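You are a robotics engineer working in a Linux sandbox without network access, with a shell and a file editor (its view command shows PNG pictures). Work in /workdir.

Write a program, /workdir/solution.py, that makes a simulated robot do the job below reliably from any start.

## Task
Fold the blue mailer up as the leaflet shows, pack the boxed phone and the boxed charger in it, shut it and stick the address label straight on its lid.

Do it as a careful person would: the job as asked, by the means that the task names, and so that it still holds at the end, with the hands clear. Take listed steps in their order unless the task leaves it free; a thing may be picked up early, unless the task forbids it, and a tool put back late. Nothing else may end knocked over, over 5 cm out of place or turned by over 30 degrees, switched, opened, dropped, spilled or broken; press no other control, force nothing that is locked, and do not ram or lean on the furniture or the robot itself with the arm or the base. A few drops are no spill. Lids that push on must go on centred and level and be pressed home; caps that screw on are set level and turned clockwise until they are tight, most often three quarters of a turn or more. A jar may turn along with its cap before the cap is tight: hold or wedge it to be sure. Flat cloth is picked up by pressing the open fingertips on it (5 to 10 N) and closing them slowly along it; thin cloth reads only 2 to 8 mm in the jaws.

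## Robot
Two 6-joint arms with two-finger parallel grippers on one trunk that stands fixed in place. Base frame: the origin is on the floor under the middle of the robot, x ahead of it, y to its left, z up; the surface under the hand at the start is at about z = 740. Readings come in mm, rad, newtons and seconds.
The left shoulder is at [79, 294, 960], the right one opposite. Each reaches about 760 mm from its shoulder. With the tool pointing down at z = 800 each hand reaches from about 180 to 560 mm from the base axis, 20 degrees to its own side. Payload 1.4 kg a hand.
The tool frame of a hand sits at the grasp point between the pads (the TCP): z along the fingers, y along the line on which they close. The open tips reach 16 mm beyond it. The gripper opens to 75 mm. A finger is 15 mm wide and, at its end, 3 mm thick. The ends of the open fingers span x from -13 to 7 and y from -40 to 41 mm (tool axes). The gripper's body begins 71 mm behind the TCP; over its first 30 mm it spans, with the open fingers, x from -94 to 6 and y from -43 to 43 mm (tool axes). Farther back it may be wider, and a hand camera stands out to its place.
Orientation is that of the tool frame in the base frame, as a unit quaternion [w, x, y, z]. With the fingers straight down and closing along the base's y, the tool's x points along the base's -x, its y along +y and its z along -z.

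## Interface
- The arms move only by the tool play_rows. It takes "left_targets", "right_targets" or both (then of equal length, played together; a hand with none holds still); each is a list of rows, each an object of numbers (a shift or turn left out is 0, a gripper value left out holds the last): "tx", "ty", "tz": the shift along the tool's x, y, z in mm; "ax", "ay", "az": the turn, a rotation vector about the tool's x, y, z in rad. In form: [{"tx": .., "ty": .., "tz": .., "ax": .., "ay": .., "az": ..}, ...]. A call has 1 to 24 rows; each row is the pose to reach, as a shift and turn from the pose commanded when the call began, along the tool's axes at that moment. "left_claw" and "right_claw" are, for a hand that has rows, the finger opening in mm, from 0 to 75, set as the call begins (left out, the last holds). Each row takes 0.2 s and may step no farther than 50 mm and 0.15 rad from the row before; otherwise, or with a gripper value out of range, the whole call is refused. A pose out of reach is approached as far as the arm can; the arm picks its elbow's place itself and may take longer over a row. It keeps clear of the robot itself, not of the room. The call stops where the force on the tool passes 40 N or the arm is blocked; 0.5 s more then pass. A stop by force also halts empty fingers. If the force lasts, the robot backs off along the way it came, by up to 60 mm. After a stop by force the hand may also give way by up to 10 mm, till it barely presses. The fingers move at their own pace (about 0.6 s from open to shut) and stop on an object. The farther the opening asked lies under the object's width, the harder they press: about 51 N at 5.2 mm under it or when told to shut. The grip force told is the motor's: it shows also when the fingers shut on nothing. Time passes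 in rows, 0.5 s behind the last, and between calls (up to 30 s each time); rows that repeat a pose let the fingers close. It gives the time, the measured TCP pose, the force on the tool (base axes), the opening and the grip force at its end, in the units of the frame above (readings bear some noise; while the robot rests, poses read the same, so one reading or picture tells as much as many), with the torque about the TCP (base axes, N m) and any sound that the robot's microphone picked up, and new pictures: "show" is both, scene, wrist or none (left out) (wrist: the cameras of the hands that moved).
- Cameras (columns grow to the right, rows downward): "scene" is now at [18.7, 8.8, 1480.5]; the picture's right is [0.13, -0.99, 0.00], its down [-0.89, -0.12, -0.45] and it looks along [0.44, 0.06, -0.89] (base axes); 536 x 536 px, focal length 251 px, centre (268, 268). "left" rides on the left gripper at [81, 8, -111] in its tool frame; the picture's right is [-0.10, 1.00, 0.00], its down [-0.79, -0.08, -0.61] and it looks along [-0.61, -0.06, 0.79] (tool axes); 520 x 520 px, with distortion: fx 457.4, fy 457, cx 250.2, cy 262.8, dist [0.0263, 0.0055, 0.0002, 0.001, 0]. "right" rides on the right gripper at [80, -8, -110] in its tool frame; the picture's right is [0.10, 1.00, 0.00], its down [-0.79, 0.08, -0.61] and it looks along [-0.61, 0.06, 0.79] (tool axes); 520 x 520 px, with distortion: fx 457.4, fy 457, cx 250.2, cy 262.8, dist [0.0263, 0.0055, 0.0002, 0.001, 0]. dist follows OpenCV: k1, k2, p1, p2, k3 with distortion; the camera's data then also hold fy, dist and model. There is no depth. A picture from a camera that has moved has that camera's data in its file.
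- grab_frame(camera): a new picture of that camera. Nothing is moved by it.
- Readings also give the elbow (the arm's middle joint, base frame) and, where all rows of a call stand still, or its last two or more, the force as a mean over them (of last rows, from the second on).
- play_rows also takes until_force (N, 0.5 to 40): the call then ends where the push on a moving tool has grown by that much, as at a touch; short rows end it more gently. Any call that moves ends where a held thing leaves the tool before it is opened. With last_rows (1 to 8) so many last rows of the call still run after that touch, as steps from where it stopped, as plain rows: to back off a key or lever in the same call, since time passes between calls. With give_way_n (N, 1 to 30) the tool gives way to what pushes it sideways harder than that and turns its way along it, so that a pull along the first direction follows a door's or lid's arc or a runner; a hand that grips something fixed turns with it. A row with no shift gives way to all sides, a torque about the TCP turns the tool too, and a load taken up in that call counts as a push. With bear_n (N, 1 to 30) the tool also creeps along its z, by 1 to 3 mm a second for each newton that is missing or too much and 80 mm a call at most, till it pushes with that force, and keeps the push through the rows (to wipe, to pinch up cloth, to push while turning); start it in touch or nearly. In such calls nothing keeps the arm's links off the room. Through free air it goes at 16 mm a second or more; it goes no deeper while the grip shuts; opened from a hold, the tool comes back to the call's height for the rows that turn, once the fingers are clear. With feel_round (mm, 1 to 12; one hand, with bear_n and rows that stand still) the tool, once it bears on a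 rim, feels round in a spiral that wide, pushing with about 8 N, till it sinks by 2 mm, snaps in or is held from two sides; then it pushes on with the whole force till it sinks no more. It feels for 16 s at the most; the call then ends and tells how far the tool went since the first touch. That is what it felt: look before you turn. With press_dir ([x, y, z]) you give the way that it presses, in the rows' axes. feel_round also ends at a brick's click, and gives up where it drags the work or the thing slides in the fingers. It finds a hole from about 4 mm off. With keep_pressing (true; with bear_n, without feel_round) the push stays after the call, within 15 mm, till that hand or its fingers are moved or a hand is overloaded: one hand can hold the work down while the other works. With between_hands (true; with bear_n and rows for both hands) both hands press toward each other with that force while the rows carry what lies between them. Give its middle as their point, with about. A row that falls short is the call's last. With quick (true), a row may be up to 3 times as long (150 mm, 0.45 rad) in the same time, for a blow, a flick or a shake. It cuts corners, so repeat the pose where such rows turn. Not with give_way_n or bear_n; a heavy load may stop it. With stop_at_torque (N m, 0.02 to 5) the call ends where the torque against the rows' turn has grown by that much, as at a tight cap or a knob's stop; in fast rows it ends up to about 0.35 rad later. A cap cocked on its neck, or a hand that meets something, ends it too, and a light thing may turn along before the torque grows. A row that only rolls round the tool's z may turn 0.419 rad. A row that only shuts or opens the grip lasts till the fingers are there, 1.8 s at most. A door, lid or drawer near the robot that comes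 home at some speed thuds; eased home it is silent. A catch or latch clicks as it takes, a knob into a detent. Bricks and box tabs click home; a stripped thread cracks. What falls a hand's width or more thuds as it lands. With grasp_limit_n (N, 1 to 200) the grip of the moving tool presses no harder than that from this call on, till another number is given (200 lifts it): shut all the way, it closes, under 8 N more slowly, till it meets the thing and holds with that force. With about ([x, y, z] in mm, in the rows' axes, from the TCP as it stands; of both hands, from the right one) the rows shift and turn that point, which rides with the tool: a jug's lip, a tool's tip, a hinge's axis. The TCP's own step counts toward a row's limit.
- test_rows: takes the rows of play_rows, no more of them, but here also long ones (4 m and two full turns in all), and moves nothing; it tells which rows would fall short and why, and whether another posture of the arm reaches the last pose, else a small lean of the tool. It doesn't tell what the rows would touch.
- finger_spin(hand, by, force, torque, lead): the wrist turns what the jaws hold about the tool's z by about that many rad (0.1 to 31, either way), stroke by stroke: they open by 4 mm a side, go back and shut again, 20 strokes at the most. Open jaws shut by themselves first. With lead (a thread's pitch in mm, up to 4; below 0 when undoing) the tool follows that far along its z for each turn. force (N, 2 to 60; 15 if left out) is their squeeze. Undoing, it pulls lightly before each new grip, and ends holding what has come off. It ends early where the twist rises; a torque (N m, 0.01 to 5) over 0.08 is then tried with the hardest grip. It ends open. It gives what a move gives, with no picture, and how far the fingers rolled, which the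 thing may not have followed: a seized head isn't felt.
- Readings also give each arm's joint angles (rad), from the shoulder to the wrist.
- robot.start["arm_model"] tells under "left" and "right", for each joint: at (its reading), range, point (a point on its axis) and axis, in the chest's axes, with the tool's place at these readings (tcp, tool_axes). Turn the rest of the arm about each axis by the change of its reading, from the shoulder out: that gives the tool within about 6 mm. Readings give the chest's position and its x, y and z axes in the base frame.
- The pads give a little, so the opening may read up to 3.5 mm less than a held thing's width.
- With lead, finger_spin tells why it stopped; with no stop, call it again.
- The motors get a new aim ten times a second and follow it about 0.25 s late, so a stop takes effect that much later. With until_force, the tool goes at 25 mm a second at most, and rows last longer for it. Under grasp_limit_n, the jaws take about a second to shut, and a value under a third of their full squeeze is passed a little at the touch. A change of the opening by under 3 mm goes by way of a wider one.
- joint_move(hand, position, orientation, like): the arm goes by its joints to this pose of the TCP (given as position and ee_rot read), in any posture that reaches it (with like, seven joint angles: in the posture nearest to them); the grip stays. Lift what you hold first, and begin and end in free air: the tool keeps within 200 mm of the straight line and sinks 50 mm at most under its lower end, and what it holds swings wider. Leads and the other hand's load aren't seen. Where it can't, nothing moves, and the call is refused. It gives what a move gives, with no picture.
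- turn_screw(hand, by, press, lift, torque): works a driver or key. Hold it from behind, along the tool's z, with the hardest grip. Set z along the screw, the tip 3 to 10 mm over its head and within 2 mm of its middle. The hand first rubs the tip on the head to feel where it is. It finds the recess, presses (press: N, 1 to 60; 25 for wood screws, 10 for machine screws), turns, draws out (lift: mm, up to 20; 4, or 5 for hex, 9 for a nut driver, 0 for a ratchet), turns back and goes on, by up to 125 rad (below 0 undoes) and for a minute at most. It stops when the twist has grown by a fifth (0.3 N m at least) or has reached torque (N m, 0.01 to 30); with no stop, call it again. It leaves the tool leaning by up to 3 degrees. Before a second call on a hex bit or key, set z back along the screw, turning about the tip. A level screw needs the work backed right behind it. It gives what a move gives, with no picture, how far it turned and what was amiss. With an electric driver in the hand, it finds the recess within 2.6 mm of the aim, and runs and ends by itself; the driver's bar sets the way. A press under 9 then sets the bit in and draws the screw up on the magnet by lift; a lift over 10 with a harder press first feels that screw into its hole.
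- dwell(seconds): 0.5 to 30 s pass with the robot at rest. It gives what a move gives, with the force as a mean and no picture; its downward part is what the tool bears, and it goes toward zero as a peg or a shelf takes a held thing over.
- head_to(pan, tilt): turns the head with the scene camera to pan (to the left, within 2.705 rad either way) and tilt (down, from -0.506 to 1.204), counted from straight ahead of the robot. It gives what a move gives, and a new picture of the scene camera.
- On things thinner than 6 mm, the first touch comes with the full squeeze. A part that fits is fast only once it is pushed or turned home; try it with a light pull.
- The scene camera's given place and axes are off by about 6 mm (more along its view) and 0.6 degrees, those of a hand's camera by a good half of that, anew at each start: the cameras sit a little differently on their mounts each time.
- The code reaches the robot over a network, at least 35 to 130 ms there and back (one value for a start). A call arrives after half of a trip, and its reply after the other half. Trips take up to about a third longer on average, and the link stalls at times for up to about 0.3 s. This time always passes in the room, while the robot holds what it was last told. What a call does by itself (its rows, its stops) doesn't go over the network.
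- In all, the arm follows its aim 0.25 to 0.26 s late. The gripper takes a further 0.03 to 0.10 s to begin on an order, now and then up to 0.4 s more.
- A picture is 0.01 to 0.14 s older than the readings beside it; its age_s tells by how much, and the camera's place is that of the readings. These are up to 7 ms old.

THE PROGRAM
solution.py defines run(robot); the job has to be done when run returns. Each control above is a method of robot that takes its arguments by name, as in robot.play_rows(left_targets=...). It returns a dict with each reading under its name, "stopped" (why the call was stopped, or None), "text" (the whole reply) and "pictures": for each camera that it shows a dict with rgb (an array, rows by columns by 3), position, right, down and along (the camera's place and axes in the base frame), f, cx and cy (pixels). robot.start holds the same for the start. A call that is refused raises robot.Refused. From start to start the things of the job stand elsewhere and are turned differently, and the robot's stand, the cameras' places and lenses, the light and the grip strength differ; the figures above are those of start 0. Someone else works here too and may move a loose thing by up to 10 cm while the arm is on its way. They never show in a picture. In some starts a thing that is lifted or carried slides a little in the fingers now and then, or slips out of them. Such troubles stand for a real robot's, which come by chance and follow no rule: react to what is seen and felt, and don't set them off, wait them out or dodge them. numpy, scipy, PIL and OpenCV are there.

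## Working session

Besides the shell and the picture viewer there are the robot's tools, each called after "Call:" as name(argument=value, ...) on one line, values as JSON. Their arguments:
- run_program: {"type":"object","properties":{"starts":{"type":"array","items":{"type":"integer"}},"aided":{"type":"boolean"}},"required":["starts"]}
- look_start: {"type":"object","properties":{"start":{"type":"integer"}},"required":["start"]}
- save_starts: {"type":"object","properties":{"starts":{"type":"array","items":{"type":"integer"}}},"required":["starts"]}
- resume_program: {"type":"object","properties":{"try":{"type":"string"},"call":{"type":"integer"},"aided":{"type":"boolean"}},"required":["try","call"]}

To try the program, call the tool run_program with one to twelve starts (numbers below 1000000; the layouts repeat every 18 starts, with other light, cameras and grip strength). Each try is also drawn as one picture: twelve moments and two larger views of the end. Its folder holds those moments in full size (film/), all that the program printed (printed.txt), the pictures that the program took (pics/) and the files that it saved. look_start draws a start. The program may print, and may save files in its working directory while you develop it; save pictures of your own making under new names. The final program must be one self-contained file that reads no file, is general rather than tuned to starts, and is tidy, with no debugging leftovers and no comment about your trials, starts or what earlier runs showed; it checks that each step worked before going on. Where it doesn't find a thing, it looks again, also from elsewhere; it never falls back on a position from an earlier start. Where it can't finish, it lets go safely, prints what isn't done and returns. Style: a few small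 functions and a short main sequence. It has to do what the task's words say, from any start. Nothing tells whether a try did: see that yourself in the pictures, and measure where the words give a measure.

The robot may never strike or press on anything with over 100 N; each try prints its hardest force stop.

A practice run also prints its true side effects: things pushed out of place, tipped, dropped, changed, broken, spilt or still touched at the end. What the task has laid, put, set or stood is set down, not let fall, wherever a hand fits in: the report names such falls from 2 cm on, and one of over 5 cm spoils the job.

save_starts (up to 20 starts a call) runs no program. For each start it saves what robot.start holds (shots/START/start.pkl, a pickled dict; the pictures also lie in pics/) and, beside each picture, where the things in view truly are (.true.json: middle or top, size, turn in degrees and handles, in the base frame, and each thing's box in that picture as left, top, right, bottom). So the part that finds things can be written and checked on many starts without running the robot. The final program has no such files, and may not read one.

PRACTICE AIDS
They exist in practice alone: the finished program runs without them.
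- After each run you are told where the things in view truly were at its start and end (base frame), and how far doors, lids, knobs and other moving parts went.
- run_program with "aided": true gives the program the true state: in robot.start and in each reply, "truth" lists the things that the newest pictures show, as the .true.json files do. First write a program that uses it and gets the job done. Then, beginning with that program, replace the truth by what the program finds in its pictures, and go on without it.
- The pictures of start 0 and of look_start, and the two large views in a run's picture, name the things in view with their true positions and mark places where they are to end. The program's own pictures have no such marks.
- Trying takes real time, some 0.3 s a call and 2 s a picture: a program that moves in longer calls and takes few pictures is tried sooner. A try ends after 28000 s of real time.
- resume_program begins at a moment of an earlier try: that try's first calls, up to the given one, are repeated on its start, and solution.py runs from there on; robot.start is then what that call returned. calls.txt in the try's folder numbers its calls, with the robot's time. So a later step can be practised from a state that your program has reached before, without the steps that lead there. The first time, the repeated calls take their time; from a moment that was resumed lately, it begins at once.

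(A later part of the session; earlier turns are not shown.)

```bash
cd /workdir; wc -l src/*; cat src/p1_arm.py
```

```text
      0 src/__pycache__
    339 src/p1_arm.py
    239 src/p2_world.py
    446 src/p3_see.py
    470 src/p4_fold.py
    208 src/p5_pack.py
    169 src/p6_main.py
   1871 total
"""Fold a mailer, pack two boxed goods in it, shut it and label it, with two soft-jointed arms.

Lengths are in mm, forces in N, joint angles in rad and all other angles in degrees.
"""
import re
from contextlib import suppress
from functools import partial
from itertools import product

import cv2
import numpy as np
from scipy.sparse.csgraph import shortest_path
from scipy.spatial.distance import cdist
from scipy.spatial.transform import Rotation

TABLE = 740.
SIDE = {'left': 1, 'right': -1}
HAND = {1: 'left', -1: 'right'}
OTHER = {'left': 'right', 'right': 'left'}
X, Y, Z = np.eye(3)
NIL = np.zeros(3)


class Trouble(Exception):
    """A step did not go as it should."""


# ---------------------------------------------------------------- frames

def spin(vector):
    return cv2.Rodrigues(np.array(vector, float))[0]


def turn(axis, degrees):
    return spin(axis * np.radians(degrees))


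def frame(R=np.eye(3), p=NIL):
    T = np.eye(4)
    T[:3, :3], T[:3, 3] = R, p
    return T


def inv(T):
    return frame(T[:3, :3].T, -T[:3, :3].T @ T[:3, 3])


def apply(T, points):
    return np.asarray(points, float) @ T[:3, :3].T + T[:3, 3]


def shift(T, x=0, y=0, z=0):
    return frame(p=[x, y, z]) @ T


def twist(v):
    return frame(spin(v[3:]), v[:3])


def untwist(T):
    return np.r_[T[:3, 3], Rotation.from_matrix(T[:3, :3]).as_rotvec()]


def blend(A, B, t):
    return frame(A[:3, :3] @ spin(untwist(inv(A) @ B)[3:] * t), A[:3, 3] + t * (B[:3, 3] - A[:3, 3]))


def gap(A, B):
    """The distance and the angle (rad) between two frames."""
    return np.linalg.norm(untwist(inv(A) @ B).reshape(2, 3), axis=1)


def on_table(x, y, yaw=0):
    return frame(turn(Z, yaw), [x, y, TABLE])


def heading(T):
    return np.degrees(np.arctan2(T[1, 0], T[0, 0]))


def tilt(yaw, to_x=0, to_y=0):
    """Fingers down with the camera looking toward yaw, then the wrist leant toward +x and toward +y."""
    return turn(X, -to_y) @ turn(Y, to_x) @ turn(Z, yaw) @ np.diag([-1., 1, -1])


def at(point, R, jaw=0):
    """The tool frame that puts the fingertips on a point, or the one tip that stands at jaw along the tool's y."""
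    return frame(R, point - R @ [0, jaw, 16])


def fractions(count):
    count = int(np.ceil(count - 1e-6))
    return np.arange(1, count + 1) / count


def lookup(key, rows):
    """The other columns of a table, where its first column reads key."""
    columns = np.array(rows, float).T
    return [np.interp(key, columns[0], column) for column in columns[1:]]


def block(T, low, high, room):
    """A box, from corner low to corner high of frame T, that the arms should pass at a distance of room."""
    return inv(T @ frame(p=np.add(low, high) / 2)), np.subtract(high, low) / 2, room


def stack(blocks):
    return [np.array(column) for column in zip(*blocks)]


def clearance(blocks, balls):
    """For each of the stacked blocks, how much more room the balls leave it than is wanted."""
    frames, halves, wanted = blocks
    beyond = np.abs(frames[:, :3, :3] @ balls[:, :3].T + frames[:, :3, 3:]) - halves[:, :, None]
    return (np.linalg.norm(np.maximum(beyond, 0), axis=1) + np.minimum(beyond.max(1), 0) - balls[:, 3]).min(1) - wanted


# ---------------------------------------------------------------- the arms

PLATE = block(np.eye(4), [-77, -420, 815], [162, 420, 858], 14)     # the robot's own, which it lets no aim come near
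Q_MIN = np.array([-2.583, -1.535, .4, -1.535, .035, -2.059])
Q_MAX = np.array([3.019, 2.059, 3.054, 1.535, 3.106, 2.059])
Q_MID = np.array([.4, .6, 1.5, 1., 1.57, 0])
FLANGE = np.array([[0., 0, 1], [0, 1, 0], [-1, 0, 0]])
STIFF = np.array([80, 80, 80, 10, 10, 10]) * 1e3        # N mm / rad
DRAG = np.array([6, 16, 11, 7, 3, 8]) * 1e-3            # how far friction makes each joint lag
# The error model: joint zeros, flex under weight, gains, backlash, the arm's mount and the camera's mount.
ERROR_SPREAD = np.r_[.01, .013, .013, .055, .03, .05, 0, .001, .002, .005, .007, .004, np.full(6, .004), np.full(6, .001),
                     2.5, 1.5, 2, .003, .003, .002, 4, 4, 4, .004, .004, .003]
ERROR_MEAN = np.r_[np.zeros(6), 0, .0012, .0007, .01, .009, .0035, 0, 0, 0, 0, -.005, 0, -.0027, np.full(5, -.0007), 0, 0, -1, 0, -.016, np.zeros(7)]
# The readings are made to hold at a home pose, so wrong joint zeros show as this shift of the left arm's mount.
HOME_SHIFT = np.array([[0, 0, 0, 235, 0, 0], [284, 0, 0, 0, -162, 41], [0, 0, 0, -42, 0, 0]])
# Balls (x, y, z, radius) that fill one finger and the rest of the hand, in the tool frame.
FINGER = np.array([[0, 1, 12, 5], [-2, 2, 2, 7], [-1, 4, -12, 8], [-18, 4, -12, 9], [-3, 6, -30, 10], [-20, 6, -30, 10],
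                   [-36, 6, -31, 10], [-8, 11, -53, 15], [-32, 11, -53, 15], [-56, 11, -55, 15]], float)
PALM = np.array([[x, y, -83, 22] for x in (-12, -44, -76) for y in (-28, 0, 28)]
                + [[-45, -47, -80, 16], [-45, 47, -80, 16], [-44, 0, -125, 33], [-44, 0, -168, 36], [88, 8, -121, 24],
                   [0, 0, -124, 9], [18, 2, -124, 9], [36, 4, -124, 9], [54, 6, -124, 9]], float)


def chain(hand, q):
    """Joint points, joint axes and the tool frame at joint angles q."""
    s = SIDE[hand]
    R0 = spin(-s * q[0] * Z)
    R3 = R0 @ spin((q[1] + q[2] + q[3] - np.pi / 2) * Y)
    R4 = R3 @ spin(s * (q[4] - np.pi / 2) * Z)
    R5 = R4 @ spin(-s * q[5] * X)
    points = np.cumsum([[60, 300 * s, 960], R0 @ [20, 0, 0], R0 @ spin(q[1] * Y) @ [0, 0, 264],
                        R0 @ spin((q[1] + q[2] - np.pi / 2) * Y) @ [245, 0, 60], R3 @ [74, 0, 0], NIL], axis=0)
    axes = np.array([-s * Z, R0[:, 1], R0[:, 1], R0[:, 1], s * R3[:, 2], -s * R4[:, 0]])
    return points, axes, frame(R5 @ FLANGE, points[5] + R5 @ [166.3, 0, -44])


def fk(hand, q):
    return chain(hand, q)[2]


def levers(hand, q):
    """How the fingertips shift and turn with each joint."""
    points, axes, tool = chain(hand, q)
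    return np.c_[np.cross(axes, apply(tool, 16 * Z) - points), axes]


def ik(hand, T):
    """Joint angles for a tool frame; where the arm is too short, its elbow is overstretched."""
    s = SIDE[hand]
    wrist = apply(T, [-44, 0, -166.3]) - [60, 300 * s, 960]
    bearing = np.arctan2(wrist[1], wrist[0])
    M = spin(-bearing * Z) @ T[:3, :3] @ FLANGE.T
    yaw, pitch = np.arcsin(np.clip(M[1, 0], -1, 1)), np.arctan2(-M[0, 0], -M[2, 0]) + np.pi / 2
    N = spin(-yaw * Z) @ spin(-pitch * Y) @ M
    out, up = np.hypot(*wrist[:2]) - 20 - 74 * np.cos(pitch), wrist[2] + 74 * np.sin(pitch)
    fore = np.hypot(245, 60)
    cosine = (out ** 2 + up ** 2 - 264 ** 2 - fore ** 2) / (2 * 264 * fore)
    bend = np.arccos(max(cosine, -1)) if cosine < 1 else 1 - cosine
    shoulder = np.arctan2(out, up) - np.arctan2(fore * np.sin(bend), 264 + fore * np.cos(bend))
    elbow = bend + np.arctan2(60, 245)
    return np.array([-s * bearing, shoulder, elbow, pitch + np.pi / 2 - shoulder - elbow, np.pi / 2 + s * yaw,
                     -s * np.arctan2(N[2, 1], N[1, 1])])


def margin(hand, T, zeros=0):
    """How far the nearest joint is from its limit at this tool frame; below 0 when out of reach."""
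    q = ik(hand, T) - zeros
    return min((q - Q_MIN).min(), (Q_MAX - q).min())


def true_tool(hand, q, way, error):
    """Where the tool truly is at motor angles q, which last ran in the directions way."""
    points, axes, T = chain(hand, q)
    weight = np.zeros(6)
    spots = [*(points[1:4] + points[2:5]) / 2, apply(T, [-35, 0, -115])]
    for spot, mass, n in zip(spots, (1.4, 1., .5, .9), (2, 3, 4, 6)):
        lever = spot - points[:n]
        weight[:n] += mass * 9.81e-3 * (axes[:n, 1] * lever[:, 0] - axes[:n, 0] * lever[:, 1])
    bent = q + error[:6] + error[6:12] * weight + error[12:18] * (q - Q_MID) + error[18:24] * way
    return frame(p=points[0] + HOME_SHIFT @ error[:6] * [1, SIDE[hand], 1]) @ twist(error[24:30]) @ frame(p=-points[0]) @ fk(hand, bent)


def read_tool(reply, hand):
    return frame(Rotation.from_quat(np.roll(reply[hand + '_ee_rot'], -1)).as_matrix(), reply[hand + '_position'])


class Arm:
    """One arm: where it truly is (pose), where it shall be (goal), and the pose commanded for that (aim)."""

    def __init__(self, hand, reply):
        self.hand, self.error, self.way, self.load = hand, ERROR_MEAN, np.zeros(6), np.zeros((0, 4))
        self.read(reply)
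        self.rest(read_tool(reply, hand))

    def read(self, reply):
        self.q = ik(self.hand, read_tool(reply, self.hand))
        self.width, self.grip = reply[self.hand + '_width'], reply[self.hand + '_finger_force']

    def rest(self, aim, sure=True):
        self.aim, self.goal_q, self.wrench, self.sure = aim, ik(self.hand, aim), np.zeros(6), sure
        self.goal = true_tool(self.hand, self.goal_q, self.way, self.error)

    @property
    def pose(self):
        return true_tool(self.hand, self.q, self.way, self.error)

    def motors(self, T):
        q = wanted = ik(self.hand, T)
        for _ in range(3):
            q = q + wanted - ik(self.hand, true_tool(self.hand, q, self.way, self.error))
        return q

    def slack(self, T):
        """How far the nearest motor is from its limit when the tool truly stands at T."""
        q = self.motors(T)
        return min((q - Q_MIN).min(), (Q_MAX - q).min())

    def command(self, T, wrench):
        """The aim under which the soft joints hold the tool at T while its fingertips exert the wrench."""
        q = self.motors(T)
        self.way = np.clip(self.way + (q - self.goal_q) / 1.5e-3, -1, 1)
        self.goal, self.goal_q, self.wrench = T, q, wrench
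        give = levers(self.hand, q) @ wrench / STIFF
        give /= max(1, *gap(fk(self.hand, q), fk(self.hand, q + give)) / [92, .3])
        q = np.clip(q + DRAG * self.way + give, Q_MIN + .02, Q_MAX - .02)
        return shift(fk(self.hand, q), np.clip(-clearance(stack([PLATE]), self.balls(q, self.width))[0], 0, 20))

    def mend(self):
        """The aim that takes out what the joints still miss of their goal."""
        miss = self.goal_q - self.q
        back = (miss * self.way < 0) & (np.abs(miss) > 2e-3)
        step = miss * ((miss * self.way > 0) | back) - 1.6 * DRAG * self.way * back
        self.way = np.where(back, -self.way, self.way)
        return fk(self.hand, np.clip(ik(self.hand, self.aim) + np.clip(step, -.04, .04), Q_MIN + .02, Q_MAX - .02))

    def balls(self, q, width):
        """Balls that fill the arm when its joints truly stand at q: fingers first, the upper arm last."""
        points, axes, T = chain(self.hand, q)
        jaw = FINGER + [0, width / 2, 0, 0]
        tool = np.vstack([jaw, jaw * [1, -1, 1, 1], self.load, PALM * [1, SIDE[self.hand], 1, 1]])
        links = np.vstack([points[4] + SIDE[self.hand] * 45 * axes[4], np.linspace(points[3], points[2], 7),
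                           np.linspace(points[2], points[1], 6)[1:-1]])
        return np.vstack([np.c_[apply(T, tool[:, :3]), tool[:, 3]], np.c_[links, np.full(len(links), 40)]])

    @property
    def shape(self):
        return self.balls(ik(self.hand, self.pose), self.width)


class Rig:
    """Both arms on the robot."""

    def __init__(self, robot):
        self.robot, self.heard = robot, ''
        self.arms = {hand: Arm(hand, robot.start) for hand in SIDE}

    def play(self, rows, patient=True, **options):
        """Command rows of poses, for one hand or both, in as many steps and calls as the robot needs.

        The rows go on after one jolt, and after card has slipped from the fingers; any other stop is trouble.
        """
        steps = [{hand: arm.aim for hand, arm in self.arms.items()}]
        for row in rows:
            last = steps[-1]
            parts = fractions(max(max(1, *gap(last[hand], T) / [49, .148]) for hand, T in row.items()))
            steps += [{**last, **{hand: blend(last[hand], T, part) for hand, T in row.items()}} for part in parts]
        for k in range(1, len(steps), 24):
            now = steps[k:k + 24]
            targets = {hand + '_targets': [dict(zip(('tx', 'ty', 'tz', 'ax', 'ay', 'az'), untwist(inv(steps[k - 1][hand]) @ step[hand]).tolist()))
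                                           for step in now] for hand in rows[0]}
            reply = self.robot.play_rows(**targets, **options)
            self.heard += reply['text']
            stop = reply['stopped'] or ''
            reset, short = 'now the measured' in reply['text'], 'out of reach' in reply['text'] and not stop
            for hand, arm in self.arms.items():
                arm.read(reply)
                lost = reset or short and hand in rows[0]
                arm.aim, arm.sure = (read_tool(reply, hand), False) if lost else (now[-1][hand], arm.sure)
            jolt, slip = 'force' in stop and patient, 'left the tool' in stop and not any(len(arm.load) for arm in self.arms.values())
            if reset and (jolt or slip):
                row = min(len(now), int(re.findall(r'row (\d+)|$', stop)[0] or 1))
                return self.play(steps[k - 1 + row:], patient and not jolt, **options)
            if short or stop:
                for hand in SIDE if reset else rows[0]:
                    self.arms[hand].rest(self.arms[hand].aim, sure=False)
                raise Trouble(stop or 'an arm could not reach')

    def move(self, paths, step=10, jaws=None, hold=0, settle=0, grip=200):
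        """Take one hand, or both in step, through lists of (true tool frame, wrench), by at most step mm a row."""
        arms, rows = [self.arms[hand] for hand in paths], []
        if min(margin(hand, T) for hand, path in paths.items() for T, _ in path) < -.15:
            raise Trouble('a pose lies beyond the arm')
        for ends in zip(*paths.values()):
            legs = [(arm, arm.goal, arm.wrench, *end) for arm, end in zip(arms, ends)]
            count = max(max(1, *gap(A, B) / [step, min(.13, step / 100)], np.linalg.norm((g - f)[:3]) / 7) for _, A, f, B, g in legs)
            rows += [{arm.hand: arm.command(blend(A, B, t), f + (g - f) * t) for arm, A, f, B, g in legs} for t in fractions(count)]
        options = {} if jaws is None else {'grasp_limit_n': float(grip), **{hand + '_claw': float(jaws) for hand in paths}}
        self.play(rows + rows[-1:] * hold, **options)
        if settle:
            for arm in arms:
                self.regain(arm)
            self.play([{arm.hand: arm.mend() for arm in arms}])

    def swing(self, hand, T):
        """Go to T by the robot's own joint move, after which the commanded pose is known exactly."""
        arm = self.arms[hand]
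        quaternion = np.roll(Rotation.from_matrix(T[:3, :3]).as_quat(), 1)
        before = arm.q
        try:
            arm.read(self.robot.joint_move(hand=hand, position=T[:3, 3].tolist(), orientation=quaternion.tolist()))
        except self.robot.Refused as refusal:
            raise Trouble(refusal)
        arm.way = np.clip(arm.way + (arm.q - before) / 1.5e-3, -1, 1)
        arm.rest(T)

    def regain(self, arm):
        """After a stop the commanded pose is known only roughly: in free air, set it anew."""
        if not arm.sure:
            goals = arm.goal, arm.goal_q
            with suppress(Trouble):
                self.swing(arm.hand, arm.aim)
            arm.goal, arm.goal_q = goalswc: src/__pycache__: Is a directory
```

```bash
cd /workdir; cat src/p2_world.py
```

```text
# ---------------------------------------------------------------- the things

def blank():
    """Each panel's parent, a point of its crease, the way it runs from there, and its outline on the flat blank.

    The mailer's frame lies under the middle of its base, with x toward the lid; the card is 3 mm thick.
    """
    whole = {'base': (None, 0, 1, [(-51.6, 93.2), (51.6, 93.2)]),
             'front': ('base', -51.6, -1, [(-104.2, 3.5), (-107, 8.3), (-114.6, 10.7), (-114.6, 90), (-51.6, 90)]),
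             'back': ('base', 51.6, 1, [(51.6, 90), (114.2, 90)]),
             'lid': ('back', 114.2, 1, [(114.2, 82.5), (215, 82.5)]),
             'tuck': ('lid', 215, 1, [(215, 77.3), (251, 77.3), (261, 74.3), (268, 67.3), (271, 57)])}
    panels = {name: (parent, x * X, way * X, np.array(half + [(a, -b) for a, b in half[::-1]]))
              for name, (parent, x, way, half) in whole.items()}
    for s in (1, -1):
        for name, parent, outline in (
                ('front ear', 'front', [(-112.8, 90), (-111.5, 112), (-98, 137), (-58, 137), (-54.5, 132), (-55, 90)]),
                ('back ear', 'back', [(55, 90), (54.5, 132), (58, 137), (98, 137), (111.5, 112), (112.8, 90)]),
                ('wing', 'lid', [(116, 82.5), (120.3, 97), (127.3, 110.5), (139.5, 124), (158, 136), (188.3, 136), (207.2, 82.5)]),
                ('outer', 'base', [(-53, 93.2), (-53, 156.3), (53, 156.3), (53, 93.2)]),
                ('top', ('outer', s), [(-48.4, 156.3), (-48.2, 163), (48.2, 163), (48.4, 156.3)]),
                ('inner', ('top', s), [(-48.2, 163), (-46, 223.3), (46, 223.3), (48.2, 163)])):
            panels[name, s] = (parent, outline[0][1] * s * Y, s * Y, (np.array(outline) * [1, s])[::s])
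    return panels


PANELS = blank()
BOUNDS = np.array([[[*outline.min(0), 0], [*outline.max(0), 3]] for *_, outline in PANELS.values()])
ENDS = {'back': 1, 'front': -1}
SIDE_PARTS = 'outer', 'top', 'inner'
SEATED = {'outer': 89.6, 'top': 88, 'inner': 91, 'front ear': 89.4, 'back ear': 89.4}     # the angles of a finished side
GOODS = {'phone': (128, 56, 19), 'charger': (78, 46, 20)}
LABEL, FEEDER_TOP, LID_TOP = (80, 60, 0), 75, 63.5
LABEL_SPOT = -21        # how far left of the lid's middle the leaflet shows the label


def folded(angles):
    """The frame that takes each panel from the flat blank to where it is at these angles."""
    frames = {}
    for name, (parent, point, way, _) in PANELS.items():
        R, pivot = turn(way[1] * X - way[0] * Y, angles.get(name, 0)), point + 1.5 * Z
        frames[name] = frames.get(parent, np.eye(4)) @ frame(R, pivot - R @ pivot)
    return frames


class Thing:
    """Something on the table; its pose, once it is found, lies under its middle, with x along its length."""

    def __init__(self, name, size=None, pose=None):
        self.name, self.size, self.pose = name, size, pose
        self.sure = self.placed = False     # whether it has been seen since it was last handled, and seen in its final place


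class Cell(Rig):
    """The arms, and what is known of everything around them."""

    def __init__(self, robot):
        super().__init__(robot)
        self.mailer, self.label = Thing('mailer'), Thing('label', LABEL)
        self.goods = [Thing(name, size) for name, size in GOODS.items()]
        self.angles = dict.fromkeys(list(PANELS)[1:], 0.)
        self.scene_error, self.held, self.seated = np.zeros(6), None, set()
        self.corner = self.leaflet = self.front = self.feeder = self.place = None

    def surroundings(self):
        """The robot's own plate and pole, the walls of the room, and the leaflet."""
        return [PLATE, block(np.eye(4), [-50, -50, 873], [50, 50, 1500], 50),
                *(block(on_table(*self.corner, yaw), [0, -2000, 0], [500, 2000, 2000], 38) for yaw in (45, -45)),
                block(on_table(self.leaflet, self.corner[1]) @ frame(turn(Y, 22)), [0, -250, 0], [200, 250, 260], 15)]

    def eased(self, hand, T):
        """The tool frame T, leant a little about the fingertips if that keeps the arm off its limits and its surroundings."""
        def strain(T):
            room = clearance(blocks, arm.balls(ik(hand, T), 40))
            return max(10 - 100 * arm.slack(T), 0) + np.maximum(-9 - room, 0).sum() / 4

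        arm, blocks = self.arms[hand], stack(self.surroundings())
        for _ in range(12):
            if strain(T) > 0:
                T = min((at(apply(T, 16 * Z), turn(axis, way) @ T[:3, :3]) for axis in (X, Y, Z) for way in (-2, 2)), key=strain)
        return T

    def blocks(self, without=None):
        blocks = [block(np.eye(4), [-2000, -2000, 0], [2000, 2000, TABLE], 12), *self.surroundings()]
        if without is not self.label:
            blocks += [block(self.feeder, [-21, -62, -FEEDER_TOP], [105, 62, 0], 15), block(self.feeder, [-40, -30, -3], [40, 30, 10], 26)]
        blocks += [block(good.pose, np.multiply(good.size, [-.5, -.5, 0]), np.multiply(good.size, [.5, .5, 1]), 12)
                   for good in self.goods if good is not without and not good.placed]
        return blocks + [block(self.mailer.pose @ T, *bounds, max(12, apply(T, bounds)[:, 2].max() / 7))
                         for T, bounds in zip(folded(self.angles).values(), BOUNDS)]


# ---------------------------------------------------------------- getting about

FOLDED = -.35, 1.85, 1.4, 1.57, 0       # the joints of an arm that is out of the way, but for the first
# Places to try on a way: so far back along the fingers, then so far ahead, to the hand's own side, and up.
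DETOURS = ((0, 0, 0, 40), (0, 0, 0, 90), (0, 0, 0, 160), (45, 0, 0, 0), (110, 0, 0, 0), (0, 0, 90, 0), (0, -40, 0, 70),
           (30, 0, 130, 60), (30, -80, 40, 110), (30, -60, 200, 40), (60, -40, 120, 170))


class Space:
    """What one arm has to keep clear of."""

    def __init__(self, cell, hand, width, without=None):
        self.hand, self.arm, self.width = hand, cell.arms[hand], width
        self.blocks, self.other = stack(cell.blocks(without)), cell.arms[OTHER[hand]].shape

    def room(self, q):
        """The room that is left to each obstacle, beyond what is wanted, at joint angles q."""
        balls = self.arm.balls(q, self.width)
        apart = cdist(balls[:, :3], self.other[:, :3]) - balls[:, 3:] - self.other[:, 3]
        shoulder = np.linalg.norm(balls[:-12, :3] - [60, 300 * SIDE[self.hand], 940], axis=1).min() - 105
        return np.r_[clearance(self.blocks, balls), shoulder, apart.min() - 25, apart[2 * len(FINGER):, 2 * len(FINGER):].min() - 50]

    def ease(self, poses, fixed=False):
        """How well the arm reaches all these poses, among all things or the fixed ones: above 0 if it does, 20 at best."""
        reach = 100 * min(margin(self.hand, T, self.arm.error[:6]) for T in poses) - 4
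        return reach - 100 if reach < 0 else min(20, reach, *(self.room(ik(self.hand, T))[:8 if fixed else None].min() + 8 for T in poses))

    def route(self, start, goal):
        """Joint angles to pass from one tool frame to another: the shortest way that leaves the most room."""
        spots = [shift(T @ frame(p=-back * Z), x, y * SIDE[self.hand], z) for T in (start, goal) for back, x, y, z in DETOURS]
        nodes = np.array([ik(self.hand, T) for T in [start, goal] + [T for T in spots if margin(self.hand, T) > .03]])
        cost, tried = 350 * cdist(nodes, nodes) + 30, set()
        while True:
            came, way = shortest_path(cost, indices=0, return_predecessors=True)[1], [1]
            while way[0]:
                way.insert(0, came[way[0]])
            new = set(zip(way, way[1:])) - tried
            if not new:
                return nodes[way]
            for a, b in new:
                cost[a, b] += 6 * sum((np.minimum(self.room(q), 0) ** 2).sum() for q in between(nodes[a], nodes[b], .055))
            tried |= new


def between(a, b, step):
    return np.linspace(a, b, int(np.linalg.norm(b - a) / step) + 2)[1:]


def travel(cell, hand, T, jaws=None, force=NIL, without=None):
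    """Take a hand to T through free air, slowly where it is tight; the jaws change where there is the most room."""
    arm = cell.arms[hand]
    if margin(hand, T) < -.05:
        raise Trouble(f'a pose lies beyond the {hand} arm')
    cell.regain(arm)
    space = Space(cell, hand, max(arm.width, jaws or 0), without)
    nodes = space.route(arm.goal, T)
    joints = [nodes[0]]
    for a, b in zip(nodes, nodes[1:]):
        tight = min(space.room(q).min() for q in between(a, b, .1)) < 10
        joints += [*between(a, b, .06 if tight else .11), b]
    path = [(fk(hand, q), np.r_[force, NIL]) for q in joints[:-1]]
    change = 0 if jaws is None or abs(jaws - arm.width) < 3 else int(np.argmax([min(space.room(q).min(), 15) for q in joints[:-1]]))
    if change:
        cell.move({hand: path[:change]}, step=48)
    cell.move({hand: path[change:]}, step=48, jaws=jaws, hold=max(0, 3 + change - len(path)))


def park(cell, hand):
    travel(cell, hand, fk(hand, [0, *FOLDED]))


def fold_away(cell, bearing):
    """Turn both arms, folded up, to a bearing: at -1.2 they are out of the head camera's sight."""
    for hand, arm in cell.arms.items():
        for first in [arm.q[0] / 2] * bool(arm.q[1] > -.2) + [bearing]:
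            cell.swing(hand, fk(hand, [first, *FOLDED]))


def aim_camera(hand, target, R, distance):
    """The tool frame, turned by R, whose camera has the target in plain view at this distance."""
    return frame(R, target - R @ ([81, 8 * SIDE[hand], -111] + distance * np.array([-.45, 0, .89])))


class Hand:
    """A hand that is moved in the frame of a thing; with side -1 that frame is mirrored, left for right."""

    def __init__(self, cell, name, side=1, thing=None):
        self.cell, self.name, self.arm, self.thing = cell, name, cell.arms[name], thing or cell.mailer
        self.flip = np.diag([1., side, 1, 1])

    def world(self, T):
        return self.cell.eased(self.name, self.thing.pose @ self.flip @ T @ self.flip)

    def local(self, T):
        return self.flip @ inv(self.thing.pose) @ T @ self.flip

    @property
    def pose(self):
        return self.local(self.arm.pose)

    @property
    def goal(self):
        return self.local(self.arm.goal)

    def tip(self, jaw=0):
        return apply(self.pose, [0, jaw, 16])

    def path(self, *items):
        """Poses, each alone or paired with the force (and torque) that the fingertips are to exert, in the base frame."""
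        R = (self.thing.pose @ self.flip)[:3, :3]
        pairs = [item if isinstance(item, tuple) else (item, NIL) for item in items]
        return [(self.world(T), np.r_[R @ push[:3], self.flip[1, 1] * R @ np.r_[push, NIL][3:6]]) for T, push in pairs]

    def go(self, *items, **options):
        self.cell.move({self.name: self.path(*items)}, **options)

    def travel(self, T, jaws=None, **options):
        travel(self.cell, self.name, self.world(T), jaws, **options)

    def press(self, T, push, within=6):
        """Lower the fingertips to T and bear on them; if they land too far off, do it again with that allowed for."""
        push, spot = np.array(push, float), apply(T, 16 * Z)
        for last in (False, False, True):
            self.go(shift(T, z=6), step=10, settle=1)
            self.go(shift(T, z=-1), (shift(T, z=-1), .15 * push), (T, .4 * push), (T, push), step=3.5)
            miss = (self.tip() - spot)[:2]
            if last or np.linalg.norm(miss) < within:
                break
            self.go(T, shift(T, z=12), step=6)
            T = shift(T, *np.clip(-.7 * miss, -7, 7))

    def lift(self, height=25):
        self.go(self.pose, shift(self.pose, z=8), shift(self.pose, z=height), step=15)

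    def follow(self, T, push, tries=3, within=2.2, **options):
        """Move to T against springy card, pushing harder for what the tips still miss; returns the push."""
        for _ in range(tries):
            self.go((T, push), step=8, **options)
            miss, options = apply(T, 16 * Z) - self.tip(), {}
            if np.linalg.norm(miss) < within:
                break
            arms = levers(self.name, self.arm.q)[:, :3] @ (self.thing.pose @ self.flip)[:3, :3]
            push = push + np.linalg.solve(arms.T @ (arms / STIFF[:, None]) / 1.5 + np.eye(3), miss)
            push /= max(1, np.linalg.norm(push) / 12)
        return push
```

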